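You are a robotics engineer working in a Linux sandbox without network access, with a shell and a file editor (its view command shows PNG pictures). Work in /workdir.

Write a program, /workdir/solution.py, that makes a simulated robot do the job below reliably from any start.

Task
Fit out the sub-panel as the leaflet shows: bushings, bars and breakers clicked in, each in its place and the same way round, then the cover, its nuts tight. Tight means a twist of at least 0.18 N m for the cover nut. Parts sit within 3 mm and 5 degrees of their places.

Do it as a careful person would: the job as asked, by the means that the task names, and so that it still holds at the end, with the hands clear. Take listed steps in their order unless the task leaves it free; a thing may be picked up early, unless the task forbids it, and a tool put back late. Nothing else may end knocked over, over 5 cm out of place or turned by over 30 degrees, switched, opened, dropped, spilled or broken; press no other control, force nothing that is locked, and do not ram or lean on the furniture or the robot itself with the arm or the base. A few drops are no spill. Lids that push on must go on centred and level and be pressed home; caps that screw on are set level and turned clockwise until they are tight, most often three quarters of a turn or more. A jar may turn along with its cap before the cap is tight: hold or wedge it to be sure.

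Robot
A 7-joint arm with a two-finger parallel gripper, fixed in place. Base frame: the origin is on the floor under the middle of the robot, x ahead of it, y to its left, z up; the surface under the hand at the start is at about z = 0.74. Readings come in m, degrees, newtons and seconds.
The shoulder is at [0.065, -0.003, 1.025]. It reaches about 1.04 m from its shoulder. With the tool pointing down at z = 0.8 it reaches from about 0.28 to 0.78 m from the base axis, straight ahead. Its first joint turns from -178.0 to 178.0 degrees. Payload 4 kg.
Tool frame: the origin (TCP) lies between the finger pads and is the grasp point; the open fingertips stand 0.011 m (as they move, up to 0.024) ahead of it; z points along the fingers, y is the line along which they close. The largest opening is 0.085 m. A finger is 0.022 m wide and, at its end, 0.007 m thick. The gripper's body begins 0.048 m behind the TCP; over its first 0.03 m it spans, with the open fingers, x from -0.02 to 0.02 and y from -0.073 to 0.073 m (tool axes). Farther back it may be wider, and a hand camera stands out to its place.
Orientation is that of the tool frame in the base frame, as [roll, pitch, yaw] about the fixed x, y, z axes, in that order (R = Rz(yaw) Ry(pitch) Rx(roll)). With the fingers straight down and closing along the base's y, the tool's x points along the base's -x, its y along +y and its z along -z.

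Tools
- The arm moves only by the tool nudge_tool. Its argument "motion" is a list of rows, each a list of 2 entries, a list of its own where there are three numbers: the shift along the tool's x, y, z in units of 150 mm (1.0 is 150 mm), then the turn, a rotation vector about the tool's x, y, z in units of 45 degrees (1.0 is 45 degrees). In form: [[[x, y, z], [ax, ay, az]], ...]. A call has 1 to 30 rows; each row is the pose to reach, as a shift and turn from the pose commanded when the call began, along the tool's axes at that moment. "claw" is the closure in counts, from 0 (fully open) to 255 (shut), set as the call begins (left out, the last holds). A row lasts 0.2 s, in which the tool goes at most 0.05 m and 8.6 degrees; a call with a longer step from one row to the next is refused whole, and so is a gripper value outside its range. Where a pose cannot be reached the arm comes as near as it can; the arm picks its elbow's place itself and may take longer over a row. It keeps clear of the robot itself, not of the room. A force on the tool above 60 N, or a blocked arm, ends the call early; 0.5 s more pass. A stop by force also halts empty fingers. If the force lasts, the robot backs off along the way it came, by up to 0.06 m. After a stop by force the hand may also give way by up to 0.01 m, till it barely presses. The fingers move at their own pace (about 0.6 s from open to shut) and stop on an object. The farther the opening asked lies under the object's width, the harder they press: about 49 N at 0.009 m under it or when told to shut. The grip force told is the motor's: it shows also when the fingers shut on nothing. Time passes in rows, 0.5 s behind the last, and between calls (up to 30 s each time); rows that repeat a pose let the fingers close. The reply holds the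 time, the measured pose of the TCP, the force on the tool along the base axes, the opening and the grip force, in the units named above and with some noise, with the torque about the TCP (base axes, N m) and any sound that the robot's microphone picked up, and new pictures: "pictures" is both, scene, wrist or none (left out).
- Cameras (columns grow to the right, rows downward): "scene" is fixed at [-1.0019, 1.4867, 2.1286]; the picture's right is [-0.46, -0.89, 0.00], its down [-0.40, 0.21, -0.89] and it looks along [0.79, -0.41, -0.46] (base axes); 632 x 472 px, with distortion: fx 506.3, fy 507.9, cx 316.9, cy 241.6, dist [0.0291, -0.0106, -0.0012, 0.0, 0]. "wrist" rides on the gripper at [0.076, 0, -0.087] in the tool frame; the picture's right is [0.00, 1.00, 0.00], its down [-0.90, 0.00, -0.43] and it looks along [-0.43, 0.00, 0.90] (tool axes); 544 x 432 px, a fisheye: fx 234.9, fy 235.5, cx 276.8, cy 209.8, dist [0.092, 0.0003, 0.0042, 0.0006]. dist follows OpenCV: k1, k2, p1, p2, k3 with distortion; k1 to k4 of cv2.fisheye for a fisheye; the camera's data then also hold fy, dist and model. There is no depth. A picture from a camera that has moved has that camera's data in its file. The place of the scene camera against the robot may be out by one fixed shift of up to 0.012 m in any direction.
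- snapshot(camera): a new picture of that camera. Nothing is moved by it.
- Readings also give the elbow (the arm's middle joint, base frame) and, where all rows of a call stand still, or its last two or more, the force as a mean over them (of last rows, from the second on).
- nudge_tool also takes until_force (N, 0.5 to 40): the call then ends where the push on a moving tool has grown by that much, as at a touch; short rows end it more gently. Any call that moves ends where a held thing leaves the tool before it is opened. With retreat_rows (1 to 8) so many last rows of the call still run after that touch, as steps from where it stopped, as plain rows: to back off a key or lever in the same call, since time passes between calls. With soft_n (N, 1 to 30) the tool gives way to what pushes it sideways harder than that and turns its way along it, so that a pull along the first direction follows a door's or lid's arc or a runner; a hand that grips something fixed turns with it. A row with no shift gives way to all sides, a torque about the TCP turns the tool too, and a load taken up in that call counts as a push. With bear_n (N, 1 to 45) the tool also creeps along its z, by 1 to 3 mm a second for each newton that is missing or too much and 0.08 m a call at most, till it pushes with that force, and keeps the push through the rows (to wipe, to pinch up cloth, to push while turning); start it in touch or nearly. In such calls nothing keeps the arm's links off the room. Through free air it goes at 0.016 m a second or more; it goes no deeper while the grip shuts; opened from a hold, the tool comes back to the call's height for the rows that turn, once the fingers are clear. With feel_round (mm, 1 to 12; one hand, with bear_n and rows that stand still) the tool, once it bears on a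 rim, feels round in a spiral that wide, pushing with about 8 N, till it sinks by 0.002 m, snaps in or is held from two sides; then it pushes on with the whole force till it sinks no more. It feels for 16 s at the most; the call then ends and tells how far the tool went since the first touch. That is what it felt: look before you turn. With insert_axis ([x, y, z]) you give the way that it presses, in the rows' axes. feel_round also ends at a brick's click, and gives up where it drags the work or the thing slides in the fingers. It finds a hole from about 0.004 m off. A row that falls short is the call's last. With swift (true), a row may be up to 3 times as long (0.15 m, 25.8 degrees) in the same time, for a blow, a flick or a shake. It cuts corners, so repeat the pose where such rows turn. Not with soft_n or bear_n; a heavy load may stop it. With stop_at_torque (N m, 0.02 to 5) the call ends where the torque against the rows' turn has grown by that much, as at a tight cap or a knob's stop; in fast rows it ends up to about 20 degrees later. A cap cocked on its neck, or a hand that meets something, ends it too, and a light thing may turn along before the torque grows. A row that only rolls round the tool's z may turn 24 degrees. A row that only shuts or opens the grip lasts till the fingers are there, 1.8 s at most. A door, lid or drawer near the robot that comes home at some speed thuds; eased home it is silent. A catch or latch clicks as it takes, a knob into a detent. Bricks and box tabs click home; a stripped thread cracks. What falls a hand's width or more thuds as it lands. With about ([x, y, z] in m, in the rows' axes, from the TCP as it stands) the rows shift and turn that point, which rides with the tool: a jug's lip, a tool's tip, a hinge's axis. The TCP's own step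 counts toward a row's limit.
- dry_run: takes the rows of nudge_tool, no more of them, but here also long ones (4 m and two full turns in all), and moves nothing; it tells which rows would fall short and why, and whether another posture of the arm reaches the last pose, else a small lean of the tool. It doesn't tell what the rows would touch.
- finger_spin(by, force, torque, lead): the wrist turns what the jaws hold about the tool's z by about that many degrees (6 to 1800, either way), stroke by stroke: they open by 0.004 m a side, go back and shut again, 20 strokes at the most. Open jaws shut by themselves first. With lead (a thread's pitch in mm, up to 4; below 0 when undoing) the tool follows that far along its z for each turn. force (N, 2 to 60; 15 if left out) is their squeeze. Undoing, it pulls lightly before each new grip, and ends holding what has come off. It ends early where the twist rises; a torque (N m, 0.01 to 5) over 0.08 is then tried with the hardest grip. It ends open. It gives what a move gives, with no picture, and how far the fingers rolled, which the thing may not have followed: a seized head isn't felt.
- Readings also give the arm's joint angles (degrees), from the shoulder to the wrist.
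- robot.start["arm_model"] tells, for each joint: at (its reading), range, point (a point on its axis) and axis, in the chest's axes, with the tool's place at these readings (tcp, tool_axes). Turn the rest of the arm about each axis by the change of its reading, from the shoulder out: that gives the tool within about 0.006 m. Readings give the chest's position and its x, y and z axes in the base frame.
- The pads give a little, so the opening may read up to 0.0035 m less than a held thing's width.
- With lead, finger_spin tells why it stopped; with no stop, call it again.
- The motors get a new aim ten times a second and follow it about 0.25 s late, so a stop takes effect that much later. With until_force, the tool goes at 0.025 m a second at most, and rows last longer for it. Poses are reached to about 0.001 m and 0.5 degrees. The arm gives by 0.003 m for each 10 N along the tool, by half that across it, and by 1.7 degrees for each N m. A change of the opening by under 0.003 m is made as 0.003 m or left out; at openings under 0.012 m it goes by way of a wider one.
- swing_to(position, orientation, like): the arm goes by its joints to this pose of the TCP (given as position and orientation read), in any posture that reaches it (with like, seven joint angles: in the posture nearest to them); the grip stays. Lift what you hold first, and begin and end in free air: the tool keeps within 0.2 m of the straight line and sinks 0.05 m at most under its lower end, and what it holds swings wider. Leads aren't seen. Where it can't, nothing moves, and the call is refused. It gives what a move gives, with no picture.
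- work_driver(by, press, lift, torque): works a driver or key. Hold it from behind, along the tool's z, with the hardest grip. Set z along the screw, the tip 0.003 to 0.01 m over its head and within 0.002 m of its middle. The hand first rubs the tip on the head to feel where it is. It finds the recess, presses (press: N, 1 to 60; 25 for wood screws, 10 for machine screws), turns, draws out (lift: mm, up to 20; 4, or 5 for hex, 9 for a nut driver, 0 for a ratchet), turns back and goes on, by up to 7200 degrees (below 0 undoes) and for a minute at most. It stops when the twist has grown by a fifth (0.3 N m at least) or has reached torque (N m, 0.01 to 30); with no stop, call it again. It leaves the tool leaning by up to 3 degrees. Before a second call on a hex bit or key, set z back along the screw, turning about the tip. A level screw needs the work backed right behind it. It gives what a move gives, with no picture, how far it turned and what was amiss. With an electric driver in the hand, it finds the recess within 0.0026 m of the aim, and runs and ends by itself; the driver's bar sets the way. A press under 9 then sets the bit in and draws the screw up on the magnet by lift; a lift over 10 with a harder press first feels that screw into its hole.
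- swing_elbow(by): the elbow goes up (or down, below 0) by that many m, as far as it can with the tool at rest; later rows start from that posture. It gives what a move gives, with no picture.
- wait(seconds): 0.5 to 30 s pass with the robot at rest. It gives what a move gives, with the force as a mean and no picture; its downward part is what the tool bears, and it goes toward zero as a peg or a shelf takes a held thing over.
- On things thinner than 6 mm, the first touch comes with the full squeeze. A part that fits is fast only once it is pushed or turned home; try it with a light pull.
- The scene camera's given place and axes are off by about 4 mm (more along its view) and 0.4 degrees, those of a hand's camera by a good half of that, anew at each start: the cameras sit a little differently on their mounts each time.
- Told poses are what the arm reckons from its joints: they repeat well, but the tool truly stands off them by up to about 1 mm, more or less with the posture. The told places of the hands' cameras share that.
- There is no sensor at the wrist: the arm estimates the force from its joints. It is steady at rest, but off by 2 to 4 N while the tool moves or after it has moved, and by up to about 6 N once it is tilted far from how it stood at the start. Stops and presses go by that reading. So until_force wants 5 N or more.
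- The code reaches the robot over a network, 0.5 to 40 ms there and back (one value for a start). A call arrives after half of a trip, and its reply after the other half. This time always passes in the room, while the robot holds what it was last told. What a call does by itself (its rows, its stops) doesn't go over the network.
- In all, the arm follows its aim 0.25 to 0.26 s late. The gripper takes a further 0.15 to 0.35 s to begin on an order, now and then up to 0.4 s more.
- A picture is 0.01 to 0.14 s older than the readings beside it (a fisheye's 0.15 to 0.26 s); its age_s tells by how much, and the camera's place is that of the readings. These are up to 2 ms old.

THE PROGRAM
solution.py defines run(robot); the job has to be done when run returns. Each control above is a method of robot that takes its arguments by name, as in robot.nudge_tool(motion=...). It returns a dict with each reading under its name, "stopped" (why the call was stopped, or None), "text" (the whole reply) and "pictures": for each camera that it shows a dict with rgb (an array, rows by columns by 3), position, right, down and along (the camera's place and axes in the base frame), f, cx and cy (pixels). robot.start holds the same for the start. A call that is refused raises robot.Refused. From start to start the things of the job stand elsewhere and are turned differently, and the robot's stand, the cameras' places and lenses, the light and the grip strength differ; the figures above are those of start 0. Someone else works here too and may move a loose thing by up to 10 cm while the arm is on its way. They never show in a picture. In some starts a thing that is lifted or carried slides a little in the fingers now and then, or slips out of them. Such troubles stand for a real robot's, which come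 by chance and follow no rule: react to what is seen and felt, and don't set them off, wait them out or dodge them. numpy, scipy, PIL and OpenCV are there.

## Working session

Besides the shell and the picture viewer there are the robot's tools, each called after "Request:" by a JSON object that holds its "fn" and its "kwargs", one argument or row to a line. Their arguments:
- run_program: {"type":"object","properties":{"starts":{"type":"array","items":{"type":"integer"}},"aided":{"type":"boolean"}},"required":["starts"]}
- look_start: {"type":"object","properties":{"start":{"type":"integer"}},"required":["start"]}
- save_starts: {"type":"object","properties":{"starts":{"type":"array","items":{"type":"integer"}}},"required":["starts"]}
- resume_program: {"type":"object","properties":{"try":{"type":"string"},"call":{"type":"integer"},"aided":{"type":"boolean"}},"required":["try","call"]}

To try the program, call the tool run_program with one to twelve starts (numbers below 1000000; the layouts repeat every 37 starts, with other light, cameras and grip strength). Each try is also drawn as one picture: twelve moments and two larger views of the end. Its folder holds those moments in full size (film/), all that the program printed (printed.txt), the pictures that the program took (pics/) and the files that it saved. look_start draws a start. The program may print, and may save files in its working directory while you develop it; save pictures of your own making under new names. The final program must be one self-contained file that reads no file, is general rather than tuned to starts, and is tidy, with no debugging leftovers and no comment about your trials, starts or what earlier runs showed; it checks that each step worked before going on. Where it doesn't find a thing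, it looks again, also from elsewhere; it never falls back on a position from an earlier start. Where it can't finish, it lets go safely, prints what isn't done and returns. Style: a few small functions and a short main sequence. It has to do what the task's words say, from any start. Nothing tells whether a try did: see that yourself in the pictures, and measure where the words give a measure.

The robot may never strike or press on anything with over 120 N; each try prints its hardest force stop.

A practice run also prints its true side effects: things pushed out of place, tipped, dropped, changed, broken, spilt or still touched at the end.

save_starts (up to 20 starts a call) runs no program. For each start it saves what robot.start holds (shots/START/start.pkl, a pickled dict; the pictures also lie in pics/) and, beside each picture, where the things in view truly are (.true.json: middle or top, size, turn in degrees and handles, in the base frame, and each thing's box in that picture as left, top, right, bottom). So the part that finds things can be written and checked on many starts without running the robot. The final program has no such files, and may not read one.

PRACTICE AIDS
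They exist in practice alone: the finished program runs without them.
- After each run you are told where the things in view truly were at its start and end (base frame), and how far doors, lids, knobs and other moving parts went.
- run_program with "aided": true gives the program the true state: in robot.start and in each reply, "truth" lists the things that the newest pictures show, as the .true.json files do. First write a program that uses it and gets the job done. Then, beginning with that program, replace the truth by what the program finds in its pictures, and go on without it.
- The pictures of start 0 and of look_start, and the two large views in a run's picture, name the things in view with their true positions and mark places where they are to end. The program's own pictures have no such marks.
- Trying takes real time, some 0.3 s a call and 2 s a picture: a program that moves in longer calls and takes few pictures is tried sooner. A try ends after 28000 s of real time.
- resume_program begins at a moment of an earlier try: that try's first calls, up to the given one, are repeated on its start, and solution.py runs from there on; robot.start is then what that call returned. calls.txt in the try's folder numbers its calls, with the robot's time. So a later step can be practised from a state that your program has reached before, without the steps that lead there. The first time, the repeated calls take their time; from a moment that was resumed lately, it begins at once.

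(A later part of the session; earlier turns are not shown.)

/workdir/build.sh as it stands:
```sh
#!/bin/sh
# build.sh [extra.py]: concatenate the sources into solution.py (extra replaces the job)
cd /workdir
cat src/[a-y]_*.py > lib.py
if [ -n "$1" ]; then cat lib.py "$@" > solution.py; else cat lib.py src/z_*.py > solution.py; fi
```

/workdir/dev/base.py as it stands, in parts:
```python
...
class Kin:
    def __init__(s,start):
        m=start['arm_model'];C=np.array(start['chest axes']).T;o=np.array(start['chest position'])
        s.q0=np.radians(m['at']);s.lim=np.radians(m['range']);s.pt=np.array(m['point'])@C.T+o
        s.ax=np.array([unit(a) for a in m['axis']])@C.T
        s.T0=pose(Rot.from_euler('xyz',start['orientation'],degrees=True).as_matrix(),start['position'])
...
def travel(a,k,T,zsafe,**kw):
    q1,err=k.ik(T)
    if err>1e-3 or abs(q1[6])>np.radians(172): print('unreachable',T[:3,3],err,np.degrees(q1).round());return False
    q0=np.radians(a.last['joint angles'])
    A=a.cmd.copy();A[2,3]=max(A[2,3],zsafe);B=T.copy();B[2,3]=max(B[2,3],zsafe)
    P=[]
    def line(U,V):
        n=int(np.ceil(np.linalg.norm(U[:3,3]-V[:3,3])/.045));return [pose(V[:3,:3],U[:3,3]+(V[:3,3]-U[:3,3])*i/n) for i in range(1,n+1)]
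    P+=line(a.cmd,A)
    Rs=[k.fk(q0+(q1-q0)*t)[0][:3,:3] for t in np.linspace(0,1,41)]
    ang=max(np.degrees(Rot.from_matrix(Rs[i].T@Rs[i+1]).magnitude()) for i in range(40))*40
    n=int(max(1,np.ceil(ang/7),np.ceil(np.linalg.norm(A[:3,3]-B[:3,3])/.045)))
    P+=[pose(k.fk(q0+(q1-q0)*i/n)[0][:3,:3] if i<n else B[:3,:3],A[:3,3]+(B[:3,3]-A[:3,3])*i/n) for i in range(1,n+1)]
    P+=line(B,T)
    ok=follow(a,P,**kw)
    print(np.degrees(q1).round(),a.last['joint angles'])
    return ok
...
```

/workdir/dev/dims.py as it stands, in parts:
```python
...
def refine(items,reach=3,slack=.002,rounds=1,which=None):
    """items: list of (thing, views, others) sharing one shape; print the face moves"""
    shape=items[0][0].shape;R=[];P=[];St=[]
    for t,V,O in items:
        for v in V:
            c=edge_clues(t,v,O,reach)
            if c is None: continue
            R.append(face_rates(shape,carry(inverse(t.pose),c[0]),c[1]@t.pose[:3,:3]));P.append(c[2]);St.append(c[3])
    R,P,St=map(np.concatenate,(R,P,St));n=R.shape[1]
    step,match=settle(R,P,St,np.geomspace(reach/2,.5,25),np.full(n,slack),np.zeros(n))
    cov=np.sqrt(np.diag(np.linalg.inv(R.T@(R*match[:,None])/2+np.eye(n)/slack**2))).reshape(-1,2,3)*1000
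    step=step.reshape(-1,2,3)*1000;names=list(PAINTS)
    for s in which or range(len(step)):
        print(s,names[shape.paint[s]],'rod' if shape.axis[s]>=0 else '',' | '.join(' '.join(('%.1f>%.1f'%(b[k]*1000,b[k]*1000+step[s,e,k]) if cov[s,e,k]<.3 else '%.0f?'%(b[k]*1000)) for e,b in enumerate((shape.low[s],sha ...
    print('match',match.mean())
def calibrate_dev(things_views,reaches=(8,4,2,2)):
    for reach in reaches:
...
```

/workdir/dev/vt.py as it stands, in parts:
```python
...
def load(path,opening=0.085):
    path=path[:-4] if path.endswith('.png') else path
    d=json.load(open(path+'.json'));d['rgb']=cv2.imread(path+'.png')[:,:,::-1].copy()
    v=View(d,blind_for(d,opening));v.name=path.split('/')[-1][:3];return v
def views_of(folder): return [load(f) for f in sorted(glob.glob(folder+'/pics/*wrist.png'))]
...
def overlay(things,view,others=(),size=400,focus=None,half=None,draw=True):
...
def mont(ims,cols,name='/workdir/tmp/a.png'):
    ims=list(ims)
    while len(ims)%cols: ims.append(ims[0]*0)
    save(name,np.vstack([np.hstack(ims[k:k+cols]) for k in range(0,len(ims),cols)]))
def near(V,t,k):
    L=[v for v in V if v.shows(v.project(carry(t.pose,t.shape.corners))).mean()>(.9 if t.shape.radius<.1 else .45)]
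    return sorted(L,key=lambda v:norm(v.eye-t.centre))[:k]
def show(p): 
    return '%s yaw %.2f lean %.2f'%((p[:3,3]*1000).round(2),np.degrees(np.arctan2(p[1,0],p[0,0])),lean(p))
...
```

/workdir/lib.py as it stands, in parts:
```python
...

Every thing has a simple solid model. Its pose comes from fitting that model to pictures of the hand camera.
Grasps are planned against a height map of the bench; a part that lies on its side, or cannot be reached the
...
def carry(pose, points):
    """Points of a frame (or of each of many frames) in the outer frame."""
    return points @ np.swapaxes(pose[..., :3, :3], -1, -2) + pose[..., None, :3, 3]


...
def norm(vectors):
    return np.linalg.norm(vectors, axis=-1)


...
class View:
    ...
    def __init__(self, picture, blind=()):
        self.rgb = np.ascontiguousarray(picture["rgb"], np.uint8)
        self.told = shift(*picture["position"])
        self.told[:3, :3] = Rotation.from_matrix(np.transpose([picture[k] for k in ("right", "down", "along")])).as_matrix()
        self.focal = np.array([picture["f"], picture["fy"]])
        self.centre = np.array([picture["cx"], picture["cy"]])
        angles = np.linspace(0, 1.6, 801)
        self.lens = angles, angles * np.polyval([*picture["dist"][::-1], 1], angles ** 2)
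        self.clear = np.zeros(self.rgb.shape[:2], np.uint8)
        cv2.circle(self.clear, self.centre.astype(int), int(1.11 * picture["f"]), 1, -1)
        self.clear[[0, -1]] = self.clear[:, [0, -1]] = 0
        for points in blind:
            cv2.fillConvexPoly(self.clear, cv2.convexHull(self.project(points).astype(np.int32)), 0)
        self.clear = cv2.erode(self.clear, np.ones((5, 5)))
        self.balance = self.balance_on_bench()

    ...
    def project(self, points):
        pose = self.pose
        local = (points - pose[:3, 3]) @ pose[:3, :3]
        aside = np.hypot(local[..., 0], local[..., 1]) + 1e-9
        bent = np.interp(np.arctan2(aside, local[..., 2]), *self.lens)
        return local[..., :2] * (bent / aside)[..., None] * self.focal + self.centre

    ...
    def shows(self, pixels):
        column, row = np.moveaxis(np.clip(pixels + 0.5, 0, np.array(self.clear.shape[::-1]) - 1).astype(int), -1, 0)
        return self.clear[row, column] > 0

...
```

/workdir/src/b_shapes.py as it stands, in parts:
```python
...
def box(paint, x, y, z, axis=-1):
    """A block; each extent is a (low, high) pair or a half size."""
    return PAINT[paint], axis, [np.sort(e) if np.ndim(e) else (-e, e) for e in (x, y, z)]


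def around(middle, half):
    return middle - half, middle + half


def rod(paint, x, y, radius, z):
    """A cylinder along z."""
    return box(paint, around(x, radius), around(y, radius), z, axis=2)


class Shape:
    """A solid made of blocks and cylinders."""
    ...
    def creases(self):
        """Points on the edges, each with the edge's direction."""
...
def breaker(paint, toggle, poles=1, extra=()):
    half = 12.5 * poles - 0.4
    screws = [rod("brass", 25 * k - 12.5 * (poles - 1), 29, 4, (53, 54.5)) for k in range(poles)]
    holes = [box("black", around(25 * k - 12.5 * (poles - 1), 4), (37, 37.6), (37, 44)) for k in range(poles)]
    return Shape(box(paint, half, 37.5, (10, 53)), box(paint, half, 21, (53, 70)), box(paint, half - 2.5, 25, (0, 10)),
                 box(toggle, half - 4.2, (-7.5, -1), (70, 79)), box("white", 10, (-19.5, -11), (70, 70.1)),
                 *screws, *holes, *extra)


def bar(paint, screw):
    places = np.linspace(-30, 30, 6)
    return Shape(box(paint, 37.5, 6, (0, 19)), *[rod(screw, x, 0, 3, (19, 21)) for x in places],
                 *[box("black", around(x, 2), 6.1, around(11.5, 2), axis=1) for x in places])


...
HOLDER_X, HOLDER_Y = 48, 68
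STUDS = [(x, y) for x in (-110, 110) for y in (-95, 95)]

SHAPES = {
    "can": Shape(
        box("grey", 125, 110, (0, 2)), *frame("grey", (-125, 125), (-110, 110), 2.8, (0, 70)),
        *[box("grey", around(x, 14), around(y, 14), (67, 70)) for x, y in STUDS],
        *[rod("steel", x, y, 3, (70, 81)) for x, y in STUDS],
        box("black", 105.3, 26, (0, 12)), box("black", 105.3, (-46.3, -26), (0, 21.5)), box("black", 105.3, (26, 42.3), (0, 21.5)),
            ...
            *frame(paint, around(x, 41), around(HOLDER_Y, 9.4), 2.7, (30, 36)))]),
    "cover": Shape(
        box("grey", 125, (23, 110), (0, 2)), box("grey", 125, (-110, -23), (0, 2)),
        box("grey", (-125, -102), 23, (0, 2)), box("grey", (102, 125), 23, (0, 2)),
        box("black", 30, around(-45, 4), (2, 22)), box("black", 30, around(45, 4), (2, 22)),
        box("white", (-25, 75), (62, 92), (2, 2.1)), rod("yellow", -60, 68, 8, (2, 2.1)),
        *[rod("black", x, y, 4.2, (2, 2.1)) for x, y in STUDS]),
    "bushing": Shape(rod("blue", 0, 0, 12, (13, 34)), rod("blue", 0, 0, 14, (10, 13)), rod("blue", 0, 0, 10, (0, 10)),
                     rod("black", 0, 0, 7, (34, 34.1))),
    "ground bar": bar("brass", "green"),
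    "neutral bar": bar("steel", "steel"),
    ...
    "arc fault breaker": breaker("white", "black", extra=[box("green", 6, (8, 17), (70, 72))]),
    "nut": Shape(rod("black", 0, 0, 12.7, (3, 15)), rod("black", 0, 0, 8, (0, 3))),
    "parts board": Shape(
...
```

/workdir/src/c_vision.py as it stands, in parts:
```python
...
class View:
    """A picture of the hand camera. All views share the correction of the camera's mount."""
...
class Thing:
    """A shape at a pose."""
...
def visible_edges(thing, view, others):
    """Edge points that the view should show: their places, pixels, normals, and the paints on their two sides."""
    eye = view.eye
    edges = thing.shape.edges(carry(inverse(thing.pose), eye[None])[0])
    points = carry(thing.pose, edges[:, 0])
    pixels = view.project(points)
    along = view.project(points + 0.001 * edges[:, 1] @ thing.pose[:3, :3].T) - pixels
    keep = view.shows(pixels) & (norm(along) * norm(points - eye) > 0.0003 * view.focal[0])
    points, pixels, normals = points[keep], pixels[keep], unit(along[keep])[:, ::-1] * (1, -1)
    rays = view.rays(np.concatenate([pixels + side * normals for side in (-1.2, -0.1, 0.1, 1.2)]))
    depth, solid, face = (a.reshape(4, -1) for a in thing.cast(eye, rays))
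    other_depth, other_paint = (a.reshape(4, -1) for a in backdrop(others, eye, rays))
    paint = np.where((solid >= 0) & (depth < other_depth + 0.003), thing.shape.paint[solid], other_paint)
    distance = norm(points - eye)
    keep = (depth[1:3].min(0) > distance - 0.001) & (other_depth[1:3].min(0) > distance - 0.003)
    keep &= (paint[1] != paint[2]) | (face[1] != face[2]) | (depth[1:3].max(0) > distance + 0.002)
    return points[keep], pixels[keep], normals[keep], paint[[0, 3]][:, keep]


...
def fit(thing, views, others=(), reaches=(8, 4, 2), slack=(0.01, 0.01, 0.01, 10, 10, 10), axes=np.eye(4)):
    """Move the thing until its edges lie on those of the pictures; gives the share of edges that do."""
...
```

View /workdir/tmp/a.png

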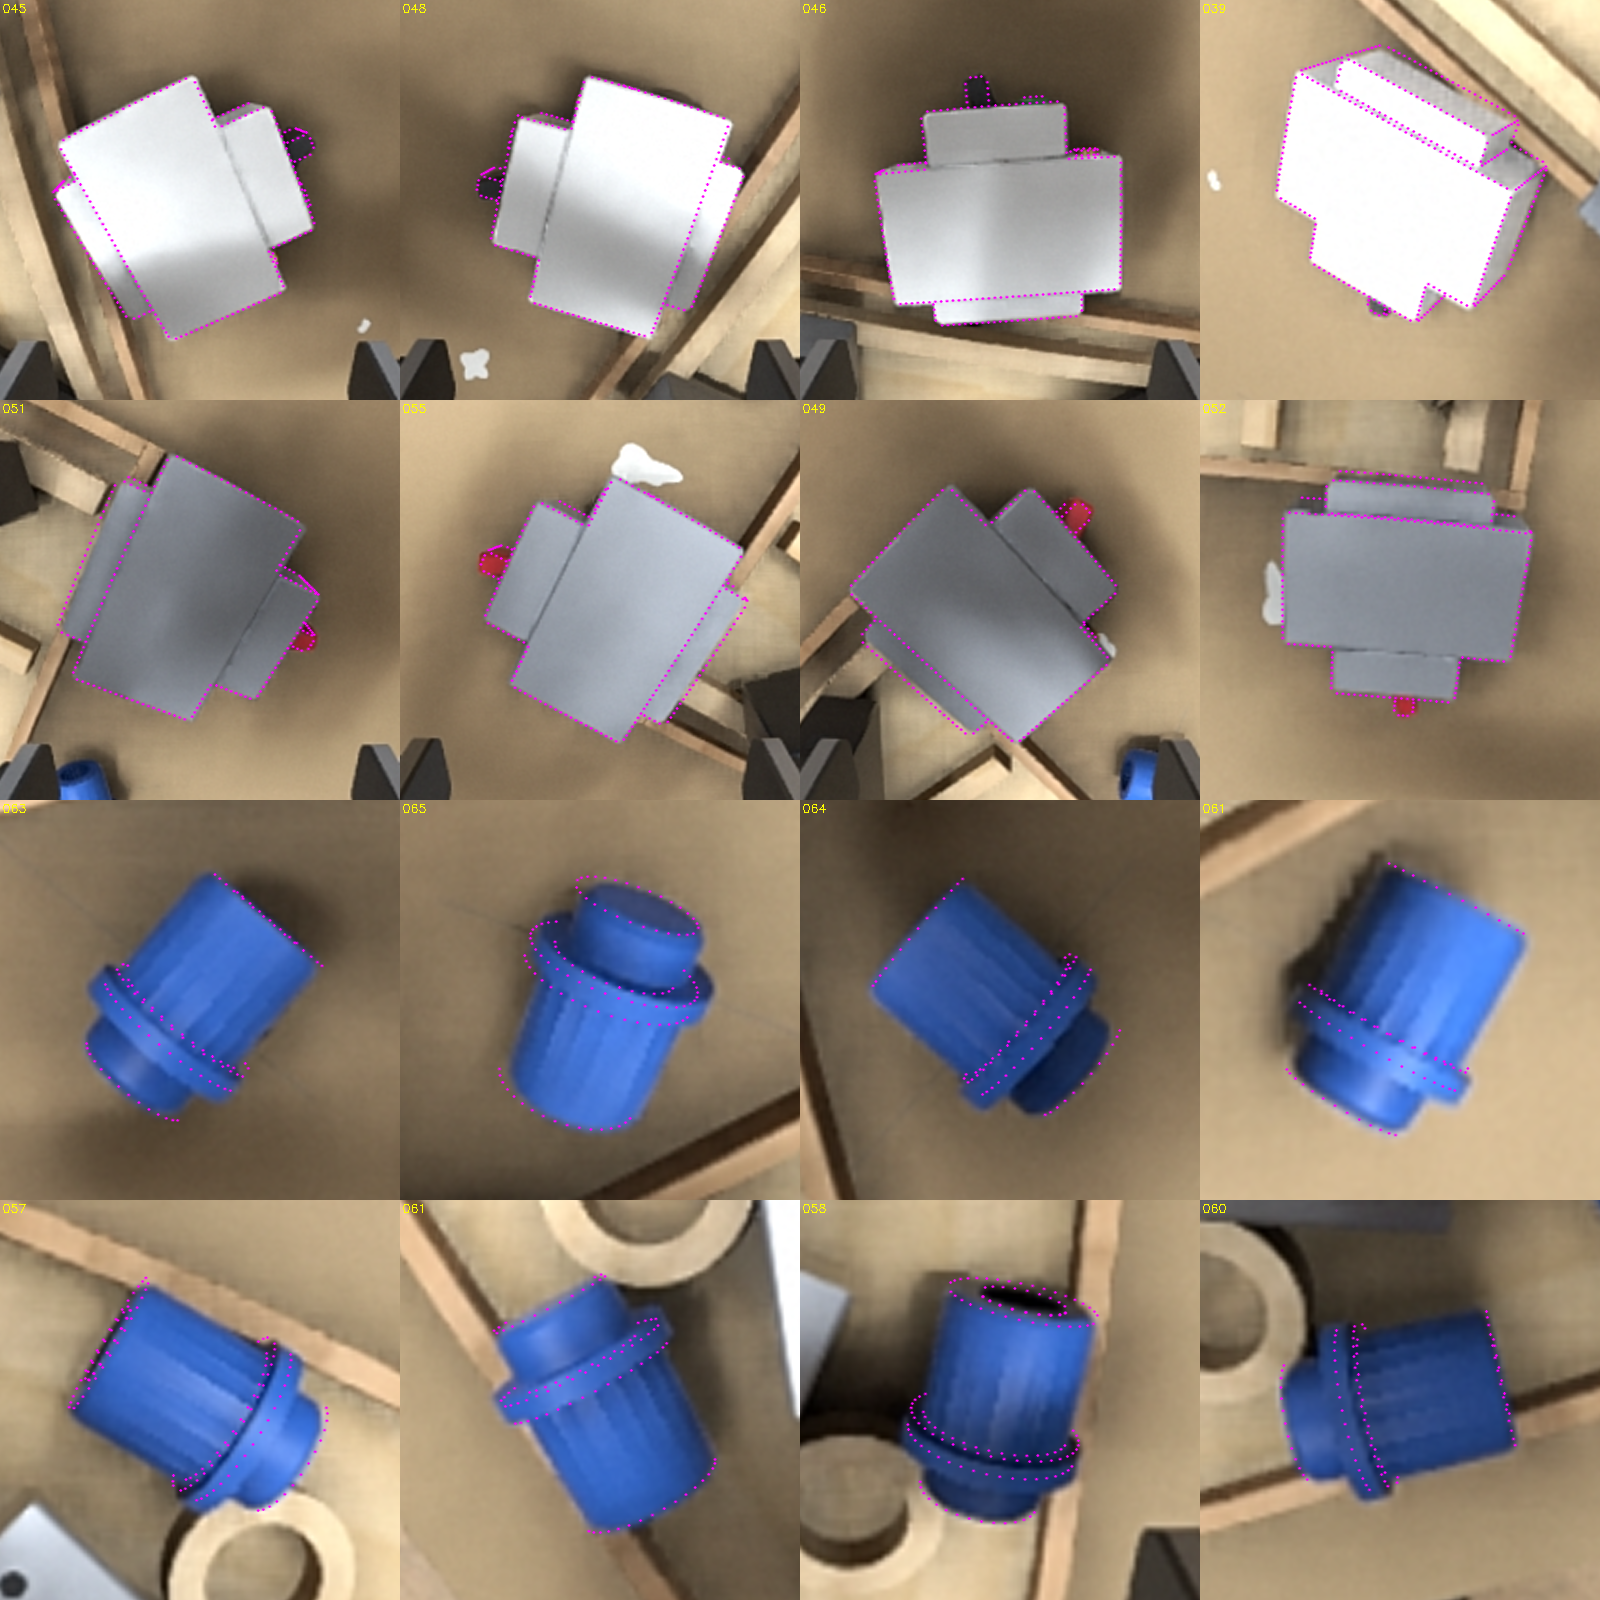

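```bash
cd /workdir && python - <<'EOF'
s=open('src/c_vision.py').read()
s=s.replace("keep = (depth[1:3].min(0) > distance - 0.001)","keep = (depth[1:3].max(0) > distance - 0.001)")
open('src/c_vision.py','w').write(s)
s=open('src/b_shapes.py').read()
s=s.replace('''rod("blue", 0, 0, 12, (13, 34)), rod("blue", 0, 0, 14, (10, 13)), rod("blue", 0, 0, 10, (0, 10)),''','''rod("blue", 0, 0, 12, (13, 34)), rod("blue", 0, 0, 14, (9, 13)), rod("blue", 0, 0, 10, (1, 9)),''')
s=s.replace("(10, 53)","(10, 53.5)").replace("(53, 70)","(53.5, 70)").replace("(53, 54.5)","(53.5, 55)").replace("(0, 19))","(0, 19.5))").replace("(19, 21))","(19.5, 21))")
open('src/b_shapes.py','w').write(s)
s=open('dev/dims.py').read()
s=s.replace("    for s in which or range(len(step)):\n","    for s in which or range(len(step)):\n        if shape.axis[s]>=0:\n            d=(step[s,1]-step[s,0])[shape.radial[s]].mean()/2;print('   r %.1f>%.1f'%(shape.half[s][shape.radial[s]][0]*1000,shape.half[s][shape.radial[s]][0]*1000+d),((step[s,1]+step[s,0])/2).round(1),end=' ')\n")
open('dev/dims.py','w').write(s)
EOF
./build.sh dev/ex4.py
cat > dev/u7.py <<'EOF'
from dims import *
V=views_of('runs/006_start1');View.mount=np.load('tmp/mount6b.npy')
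for k,s in SHAPES.items():
    r=s.radius;s.radius=min(r,.04);s.creases();s.radius=r
T=[Thing(*a) for a in pickle.load(open('tmp/things6.pkl','rb'))]
ims=[]
for i in (13,14,1,5,11,2,3,9):
    g=T[i];O=[o for o in T if o is not g];W=near(V,g,10)[:-1];print(g.kind,fit(g,W,O,reaches=(3,2,2)),show(g.pose),[v.name for v in W])
    refine([(g,W,O)],reach=4,slack=.002,which=range(min(len(g.shape.low),4 if i!=9 else 12)))
    if i in(13,2,3,9): ims+=[overlay([g],v,O) for v in (W*2)[:4]]
mont(ims,4)
EOF
python dev/u7.py
```

```text
bushing 0.3901793636846159 [ 515.94 -405.61  754.36] yaw -138.82 lean 93.11 ['063', '065', '064', '061', '052', '033', '042']
   r 12.0>11.7 [-0.2  0.   0.1] 0 blue rod -12? 12? | -12? 12? | 13.0>12.6 34.0>34.7
   r 14.0>14.2 [-0.2  0.  -0.1] 1 blue rod -14? 14? | -14? 14? | 9.0>8.9 13.0>13.0
   r 10.0>9.7 [-0.2  0.   0.8] 2 blue rod -10? 10? | -10? 10? | 1.0>1.1 9?
   r 7.0>6.4 [ 0.7 -0.4  0.7] 3 black rod -7? 7? | -7? 7? | 34.0>34.7 34.1>34.8
match 0.43227731596986035
bushing 0.4009872682353205 [ 390.66 -233.88  760.8 ] yaw 79.13 lean 95.22 ['057', '061', '058', '060', '036', '028', '034', '030', '065']
   r 12.0>11.8 [ 0.4 -0.2 -0.5] 0 blue rod -12? 12? | -12? 12? | 13.0>11.9 34.0>34.1
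   r 14.0>14.4 [-0.3  0.  -0.2] 1 blue rod -14? 14? | -14? 14? | 9.0>8.8 13.0>12.9
   r 10.0>9.6 [ 0.4 -0.3  0.2] 2 blue rod -10? 10? | -10? 10? | 1.0>0.9 9.0>9.5
   r 7.0>7.0 [ 0.  -0.8  0.6] 3 black rod -7? 7? | -7? 7? | 34.0>34.7 34.1>34.6
match 0.44981864485878525
bushing 0.3241992705950155 [ 412.47 -305.31  746.31] yaw -89.62 lean 1.72 ['058', '057', '060', '061', '065', '034', '028']
   r 12.0>11.1 [-0.6  0.   0.2] 0 blue rod -12? 12? | -12? 12? | 13? 34.0>34.9
   r 14.0>14.4 [ 0.3 -0.3 -0. ] 1 blue rod -14? 14? | -14? 14? | 9? 13?
   r 10.0>10.0 [0.3 0.  0.6] 2 blue rod -10? 10? | -10? 10? | 1? 9?
   r 7.0>6.7 [-0.3  0.   0.7] 3 black rod -7? 7? | -7? 7? | 34? 34?
match 0.4062221174669886
ground bar 0.5534283343438114 [ 480.28 -303.68  746.32] yaw -89.91 lean 0.63 ['060', '058', '061', '057', '034', '033', '028']
0 brass  -37.5>-37.6 37.5>37.6 | -6.0>-6.0 6.0>6.0 | 0? 19.5>19.3
   r 3.0>3.4 [-0.2  0.  -0.3] 1 green rod -33? -27? | -3? 3? | 20? 21?
   r 3.0>3.5 [-0.1  0.  -0.3] 2 green rod -21? -15? | -3? 3? | 20? 21?
   r 3.0>3.4 [-0.1  0.  -0.3] 3 green rod -9? -3? | -3? 3? | 20? 21?
match 0.5826198958098137
neutral bar 0.4756120584143325 [ 427.15 -234.67  752.92] yaw 66.91 lean 94.49 ['061', '060', '058', '036', '028', '034', '031']
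0 steel  -37.5>-37.7 37.5>37.7 | -6? 6.0>5.7 | 0.0>-0.2 19.5>19.2
   r 3.0>2.9 [ 0.2 -0.2 -0.3] 1 steel rod -33? -27? | -3? 3? | 20? 21?
   r 3.0>2.7 [ 0.4  0.  -0.4] 2 steel rod -21? -15? | -3? 3? | 20? 21?
   r 3.0>3.0 [-0.2 -0.2 -0.2] 3 steel rod -9? -3? | -3? 3? | 20? 21.0>21.8
match 0.5213786120459469
nut 0.4730572746418336 [396.06 458.04 744.82] yaw -80.03 lean 6.89 ['076', '068', '070', '074']
   r 12.7>12.6 [-0.  -0.   0.8] 0 black rod -13? 13? | -13? 13? | 3? 15?
   r 8.0>8.0 [0. 0. 0.] 1 black rod -8? 8? | -8? 8? | 0? 3?
match 0.49379352043498664
nut 0.43485412347781804 [413.44 351.99 745.26] yaw -134.86 lean 6.42 ['075', '076', '068', '072', '070', '074', '012', '007']
   r 12.7>12.5 [-0.2 -0.   1.2] 0 black rod -13? 13? | -13? 13? | 3? 15.0>15.2
   r 8.0>8.0 [ 0.  -0.   0.1] 1 black rod -8? 8? | -8? 8? | 0? 3?
match 0.5040336030577065
cover 0.4472748138866921 [556.76 466.31 758.1 ] yaw 32.40 lean 0.24 ['070', '072', '068', '074']
0 grey  -125.0>-124.6 125? | 23.0>23.2 110.0>109.3 | 0? 2?
1 grey  -125.0>-124.9 125? | -110.0>-110.1 -23.0>-23.9 | 0? 2?
2 grey  -125? -102.0>-103.4 | -23? 23? | 0? 2?
3 grey  102? 125? | -23? 23? | 0? 2?
4 black  -30.0>-29.6 30? | -49.0>-49.8 -41.0>-40.6 | 2? 22?
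5 black  -30.0>-29.6 30? | 41.0>41.2 49.0>49.1 | 2? 22?
6 white  -25? 75? | 62.0>64.3 92.0>94.4 | 2? 2?
   r 8.0>8.4 [-0.4 -0.9  0.3] 7 yellow rod -68? -52? | 60? 76? | 2? 2?
   r 4.2>3.5 [ 1.8  1.5 -0.9] 8 black rod -114? -106? | -99? -91? | 2? 2?
   r 4.2>3.5 [ 1.7 -1.8 -0.9] 9 black rod -114? -106? | 91? 99? | 2? 2?
   r 4.2>3.7 [-1.6  1.4 -1.3] 10 black rod 106? 114? | -99? -91? | 2? 2?
   r 4.2>3.7 [-1.  -1.9 -1.1] 11 black rod 106? 114? | 91? 99? | 2? 2?
match 0.6736046585150076
```

View /workdir/tmp/a.png

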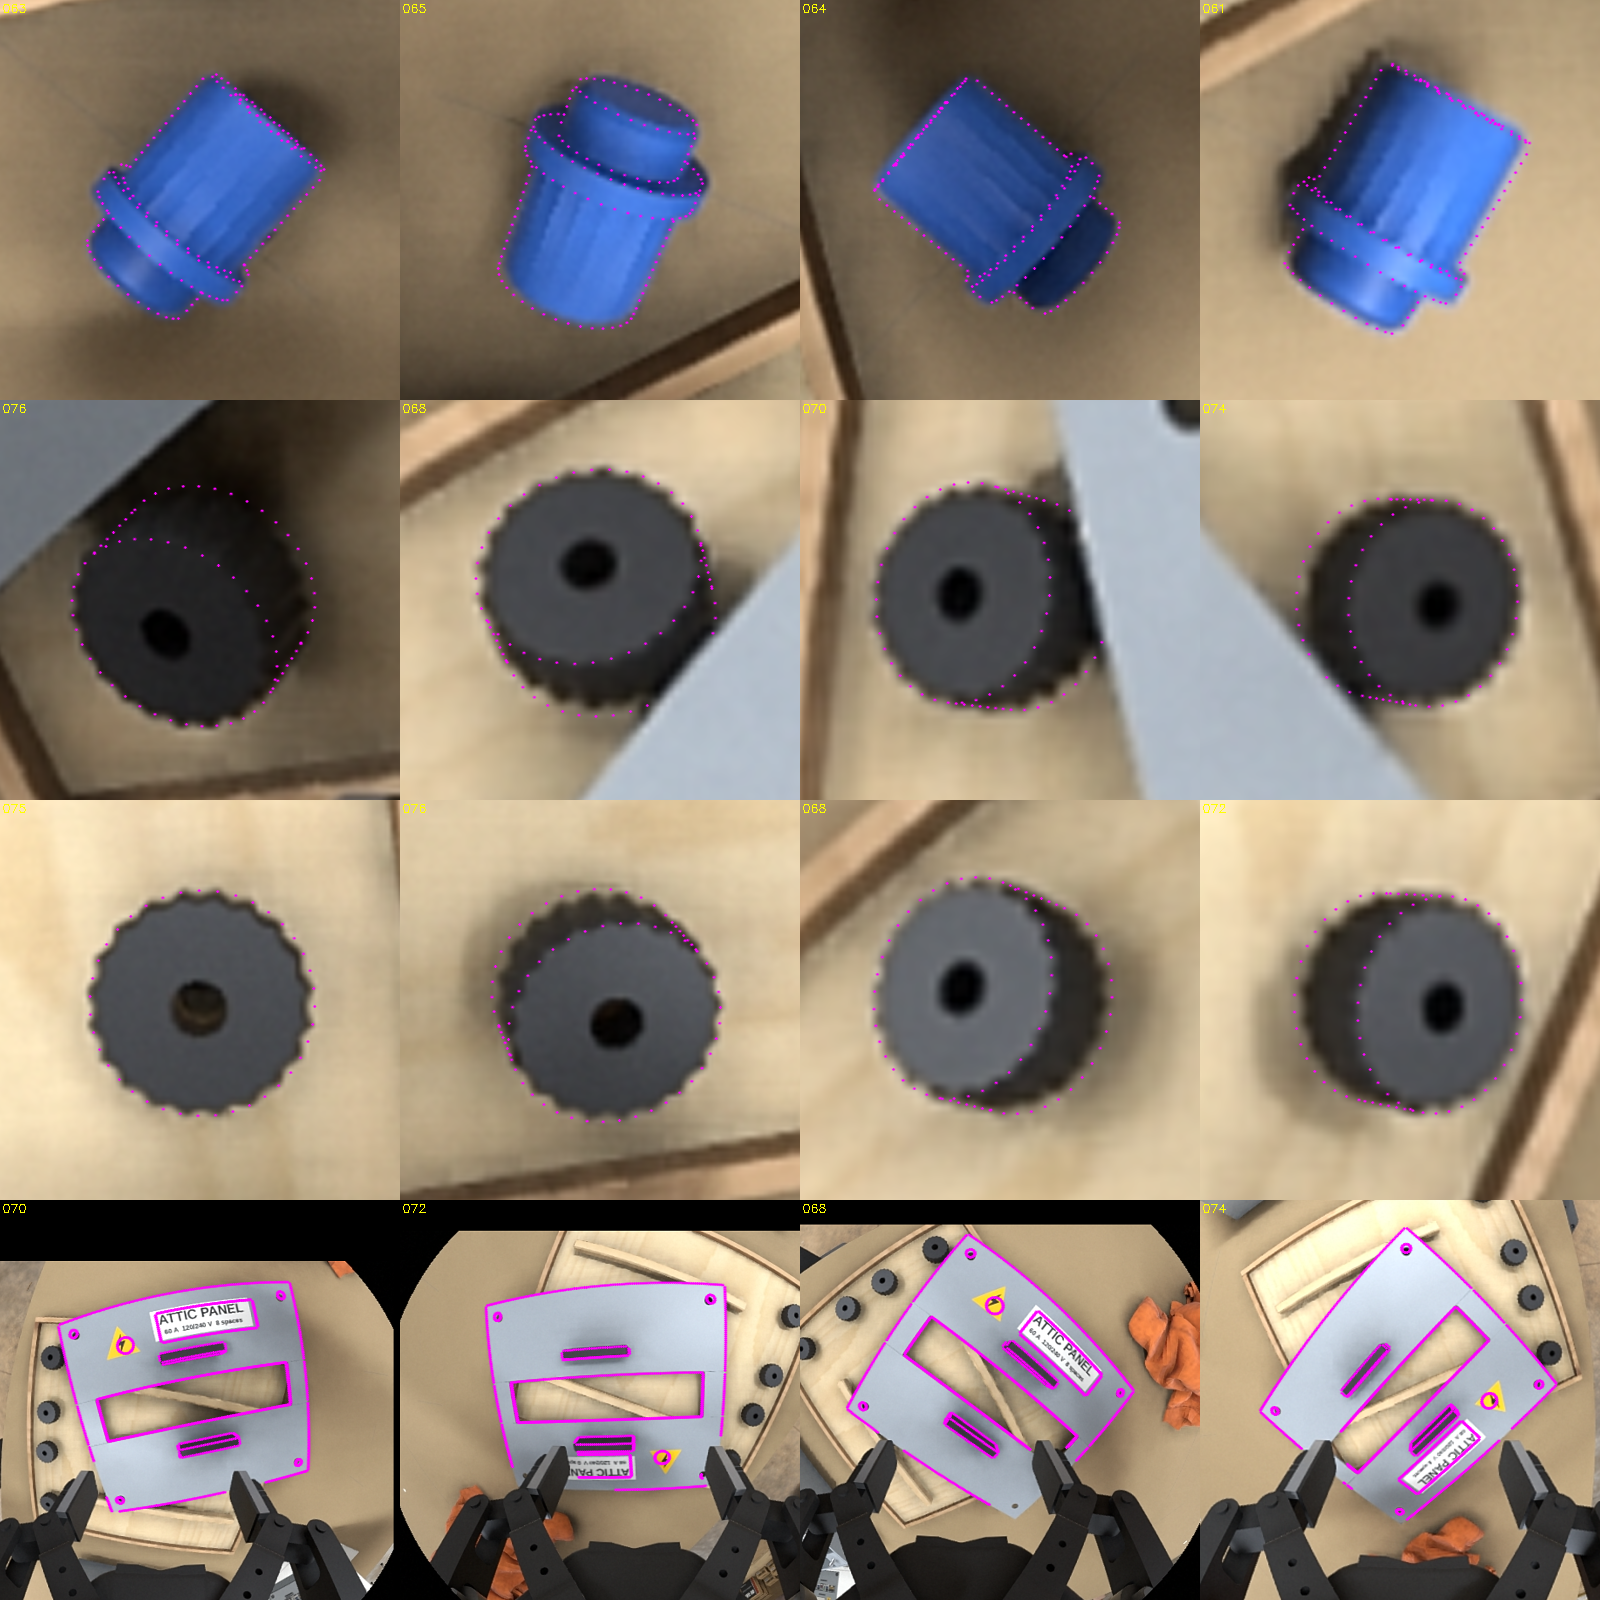

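```bash
cd /workdir && cat >> dev/vt.py <<'EOF'
def ortho(v,pose,c,half,n=300):
    g=np.mgrid[:n,:n];s=2*half/n
    P=np.stack([c[0]-half+g[1]*s,c[1]+half-g[0]*s,np.full((n,n),c[2])],-1)/1000
    uv=v.project(carry(pose,P.reshape(-1,3))).reshape(n,n,2)
    im=cv2.remap(v.rgb,uv.astype(np.float32),None,cv2.INTER_CUBIC);return im,v.shows(uv).mean()
def ring(im,c,half,x,y,r):
    s=len(im)/(2*half);cv2.circle(im,(int((x-c[0]+half)*s*16),int((c[1]+half-y)*s*16)),int(r*s*16),(255,0,255),1,cv2.LINE_AA,4)
EOF
cat > dev/u8.py <<'EOF'
from dims import *
V=views_of('runs/006_start1');View.mount=np.load('tmp/mount6b.npy');can=np.load('tmp/can6.npy')
T=[Thing(*a) for a in pickle.load(open('tmp/things6.pkl','rb'))]
ims=[]
for x,y in STUDS:
    c=(x,y,82);P=carry(can,np.array([c])/1000)[0]
    W=sorted([v for v in V if ortho(v,can,c,10,8)[1]==1],key=lambda v:norm(v.eye-P))[:6]
    for v in W:
        im=ortho(v,can,c,12,200)[0];ring(im,c,12,x*108/110,y*93/95,3);ims.append(im)
    cov=T[9].pose;c=(x,y,2);P=carry(cov,np.array([c])/1000)[0]
    for v in sorted([v for v in V if ortho(v,cov,c,10,8)[1]==1],key=lambda v:norm(v.eye-P))[:2]:
        im=ortho(v,cov,c,12,200)[0];ring(im,c,12,x*108/110,y*93/95,3.5);ims.append(im)
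mont(ims,8)
a=cv2.imread('tmp/a.png');im=ortho([v for v in V if v.name=='070'][0],cov,(0,0,2),133.33,1600)[0][100:520,:,::-1]
cv2.imwrite('tmp/a.png',np.vstack([a,im]))
EOF
python dev/u8.py
```

```text
(no output)
```

View /workdir/tmp/a.png

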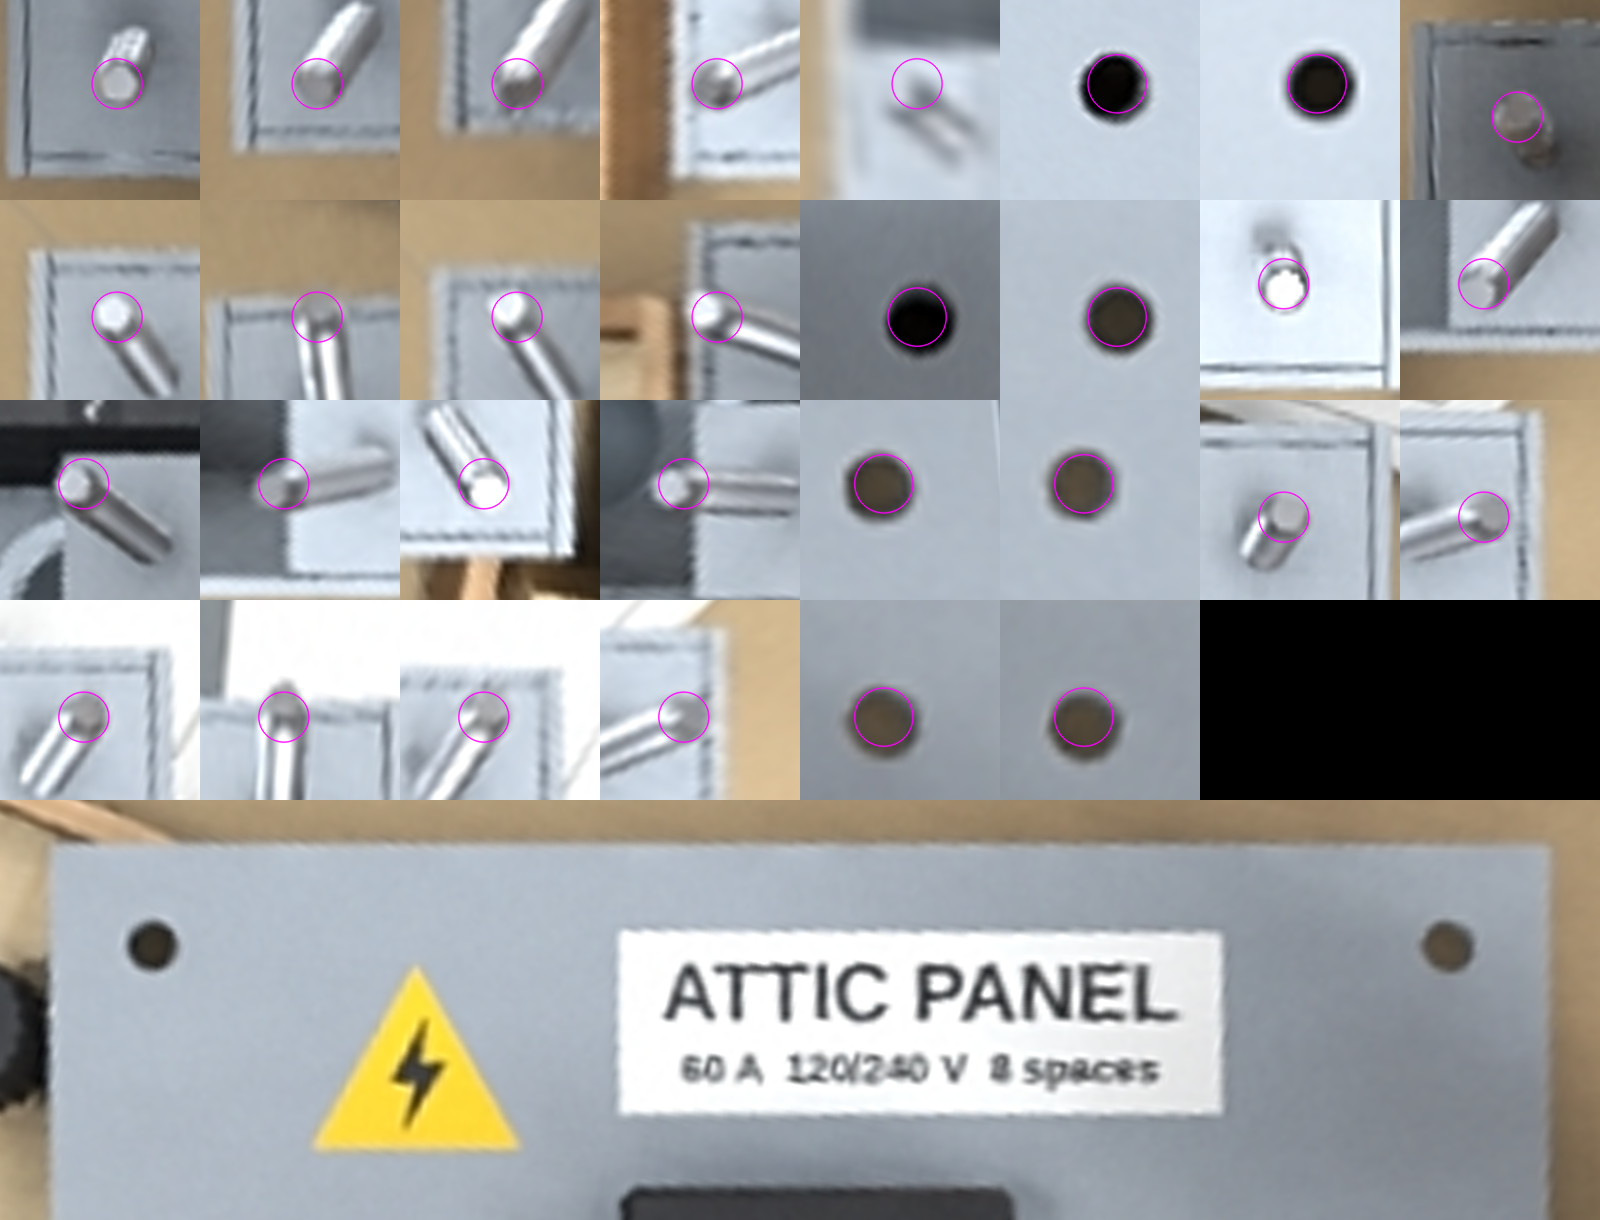

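```bash
cd /workdir && python - <<'EOF'
s=open('src/b_shapes.py').read()
s=s.replace("for x in (-110, 110) for y in (-95, 95)","for x in (-108, 108) for y in (-93, 93)")
s=s.replace('''box("grey", around(x, 14), around(y, 14), (67, 70))''','''box("grey", (x * 96 / 108, x * 124 / 108), (y * 81 / 93, y * 109 / 93), (67, 70))''').replace("3, (70, 81))","2.9, (70, 82.5))")
a=s.index('    "cover": Shape(');b=s.index('    "ground bar"')
s=s[:a]+'''    "cover": Shape(
        box("grey", 125, (23.5, 110), (0, 2)), box("grey", 125, (-110, -23.5), (0, 2)),
        box("grey", (-125, -103.3), 23.5, (0, 2)), box("grey", (103.3, 125), 23.5, (0, 2)),
        box("black", 30, around(-45, 4), (2, 22)), box("black", 30, around(45, 4), (2, 22)),
        box("white", (-30, 70), (64.7, 94.7), (2, 2.1)), rod("yellow", -64, 69, 10, (2, 2.1)),
        *[rod("black", x, y, 4, (2, 2.1)) for x, y in STUDS]),
    "bushing": Shape(rod("blue", 0, 0, 11.7, (13, 34.3)), rod("blue", 0, 0, 14.3, (9, 13)), rod("blue", 0, 0, 9.7, (1, 9)),
                     rod("black", 0, 0, 6.8, (34.3, 34.4))),
'''+s[b:]
s=s.replace('rod("black", 0, 0, 12.7, (3, 15)), rod("black", 0, 0, 8, (0, 3))','rod("black", 0, 0, 12.5, (5, 15)), rod("black", 0, 0, 7, (0, 5))').replace("x, 0, 3, (19.5, 21))","x, 0, 3.2, (19.2, 21))").replace("(0, 19.5))","(0, 19.2))")
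open('src/b_shapes.py','w').write(s)
import pickle,numpy as np
for k in range(0,25,2):
    d=pickle.load(open(f'shots/{k}/start.pkl','rb'));m=d['arm_model']
    print(k,d['chest position'],np.round(m['point'][0],4),d['position'],d['joint angles'],d['pictures']['wrist']['rgb'].shape,round(d['pictures']['wrist']['f']))
print({k:v for k,v in d['pictures']['wrist'].items() if k!='rgb'}); print(m)
EOF
```

```text
0 [-0.0, 0.0001, 1.0249] [ 0.06    0.     -0.1284] [0.2775, 0.3963, 0.9924] [61.2, 22.2, 0.2, 88.8, -0.1, 69.1, 119.0] (432, 544, 3) 235
2 [-0.0001, -0.0, 1.0248] [ 0.06    0.     -0.1284] [0.5378, 0.0794, 1.0128] [-21.4, 35.5, -54.9, 78.4, 28.7, 80.6, 147.0] (432, 544, 3) 235
4 [0.0, 0.0001, 1.0249] [ 0.06    0.     -0.1284] [0.4693, 0.2739, 1.0202] [23.8, 27.4, -16.1, 76.5, 7.5, 77.1, 140.2] (432, 544, 3) 235
6 [0.0, -0.0, 1.0248] [ 0.06    0.     -0.1284] [0.3559, 0.291, 0.9953] [41.1, 17.5, -4.2, 95.4, 1.4, 67.2, 134.3] (432, 544, 3) 235
8 [0.0, 0.0003, 1.0248] [ 0.06    0.     -0.1284] [0.4989, 0.053, 1.0663] [-30.5, 29.8, -62.6, 79.3, 26.2, 86.4, 149.5] (432, 544, 3) 235
10 [-0.0, -0.0, 1.0247] [ 0.06    0.     -0.1284] [0.1931, 0.4418, 1.0357] [73.0, 21.6, -0.1, 81.4, 0.1, 76.9, 106.9] (432, 544, 3) 235
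12 [0.0001, 0.0002, 1.0249] [ 0.06    0.     -0.1284] [0.4989, 0.073, 1.028] [-29.4, 33.7, -66.1, 84.2, 30.8, 82.0, 142.7] (432, 544, 3) 235
14 [0.0001, -0.0001, 1.0248] [ 0.06    0.     -0.1284] [0.5116, -0.1837, 1.0295] [2.7, 28.4, 41.2, 77.9, -18.5, 80.4, -141.8] (432, 544, 3) 235
16 [-0.0001, -0.0001, 1.0248] [ 0.06    0.     -0.1284] [0.4598, -0.0026, 1.0756] [127.6, -45.2, 77.2, 88.6, 44.6, 100.1, 134.3] (432, 544, 3) 235
18 [0.0, -0.0, 1.0248] [ 0.06    0.     -0.1284] [0.4642, 0.1718, 1.0756] [-5.3, 22.8, -43.1, 78.8, 15.5, 84.3, 142.9] (432, 544, 3) 235
20 [-0.0, 0.0002, 1.0248] [ 0.06    0.     -0.1284] [0.4215, 0.0353, 1.0854] [124.1, -34.0, 80.6, 93.1, 33.6, 92.7, 136.4] (432, 544, 3) 235
22 [-0.0, 0.0001, 1.0249] [ 0.06    0.     -0.1284] [0.5014, -0.2097, 1.018] [-3.2, 28.2, 36.5, 79.1, -16.7, 78.1, -140.1] (432, 544, 3) 235
24 [0.0001, 0.0, 1.0249] [ 0.06    0.     -0.1284] [0.3017, 0.3473, 1.049] [53.9, 16.1, -1.5, 86.9, 0.4, 77.0, 124.5] (432, 544, 3) 235
{'position': array([0.2258, 0.3467, 1.1352]), 'right': array([ 1.9e-03,  1.0e+00, -2.0e-04]), 'down': array([ 0.9021, -0.0017,  0.4316]), 'along': array([ 0.4316, -0.001 , -0.9021]), 'f': 234.9, 'cx': 276.8, 'cy': 209.8, 'fy': 235.5, 'dist': array([0.092 , 0.0003, 0.0042, 0.0006]), 'model': 'fisheye', 'age_s': 0.224}
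{'at': [53.92, 16.13, -1.49, 86.87, 0.41, 76.99, 124.54], 'range': [[-175.0, 175.0], [-126.0, 126.0], [-175.0, 175.0], [2.0, 145.0], [-175.0, 175.0], [-117.0, 117.0], [-175.0, 175.0]], 'point': [[0.06, 0.0, -0.1284], [0.0643, -0.0032, 0.0], [0.1039, 0.0403, 0.2021], [0.1331, 0.0912, 0.4042], [0.2431, 0.2621, 0.3574], [0.3015, 0.3472, 0.3336], [0.3013, 0.3473, 0.1661]], 'axis': [[0.0, 0.0, 1.0], [-0.8082, 0.589, 0.0], [-0.1637, -0.2246, -0.9606], [-0.8226, 0.5686, 0.0072], [-0.5527, -0.8025, 0.2249], [-0.8235, 0.5673, 0.0002], [0.0, -0.0003, 1.0]], 'slides': [False, False, False, False, False, False, False], 'tcp': [0.3013, 0.3474, 0.0241], 'tool_axes': [[-1.0, 0.0003, 0.0], [0.0003, 1.0, 0.0003], [0.0, 0.0003, -1.0]]}
```

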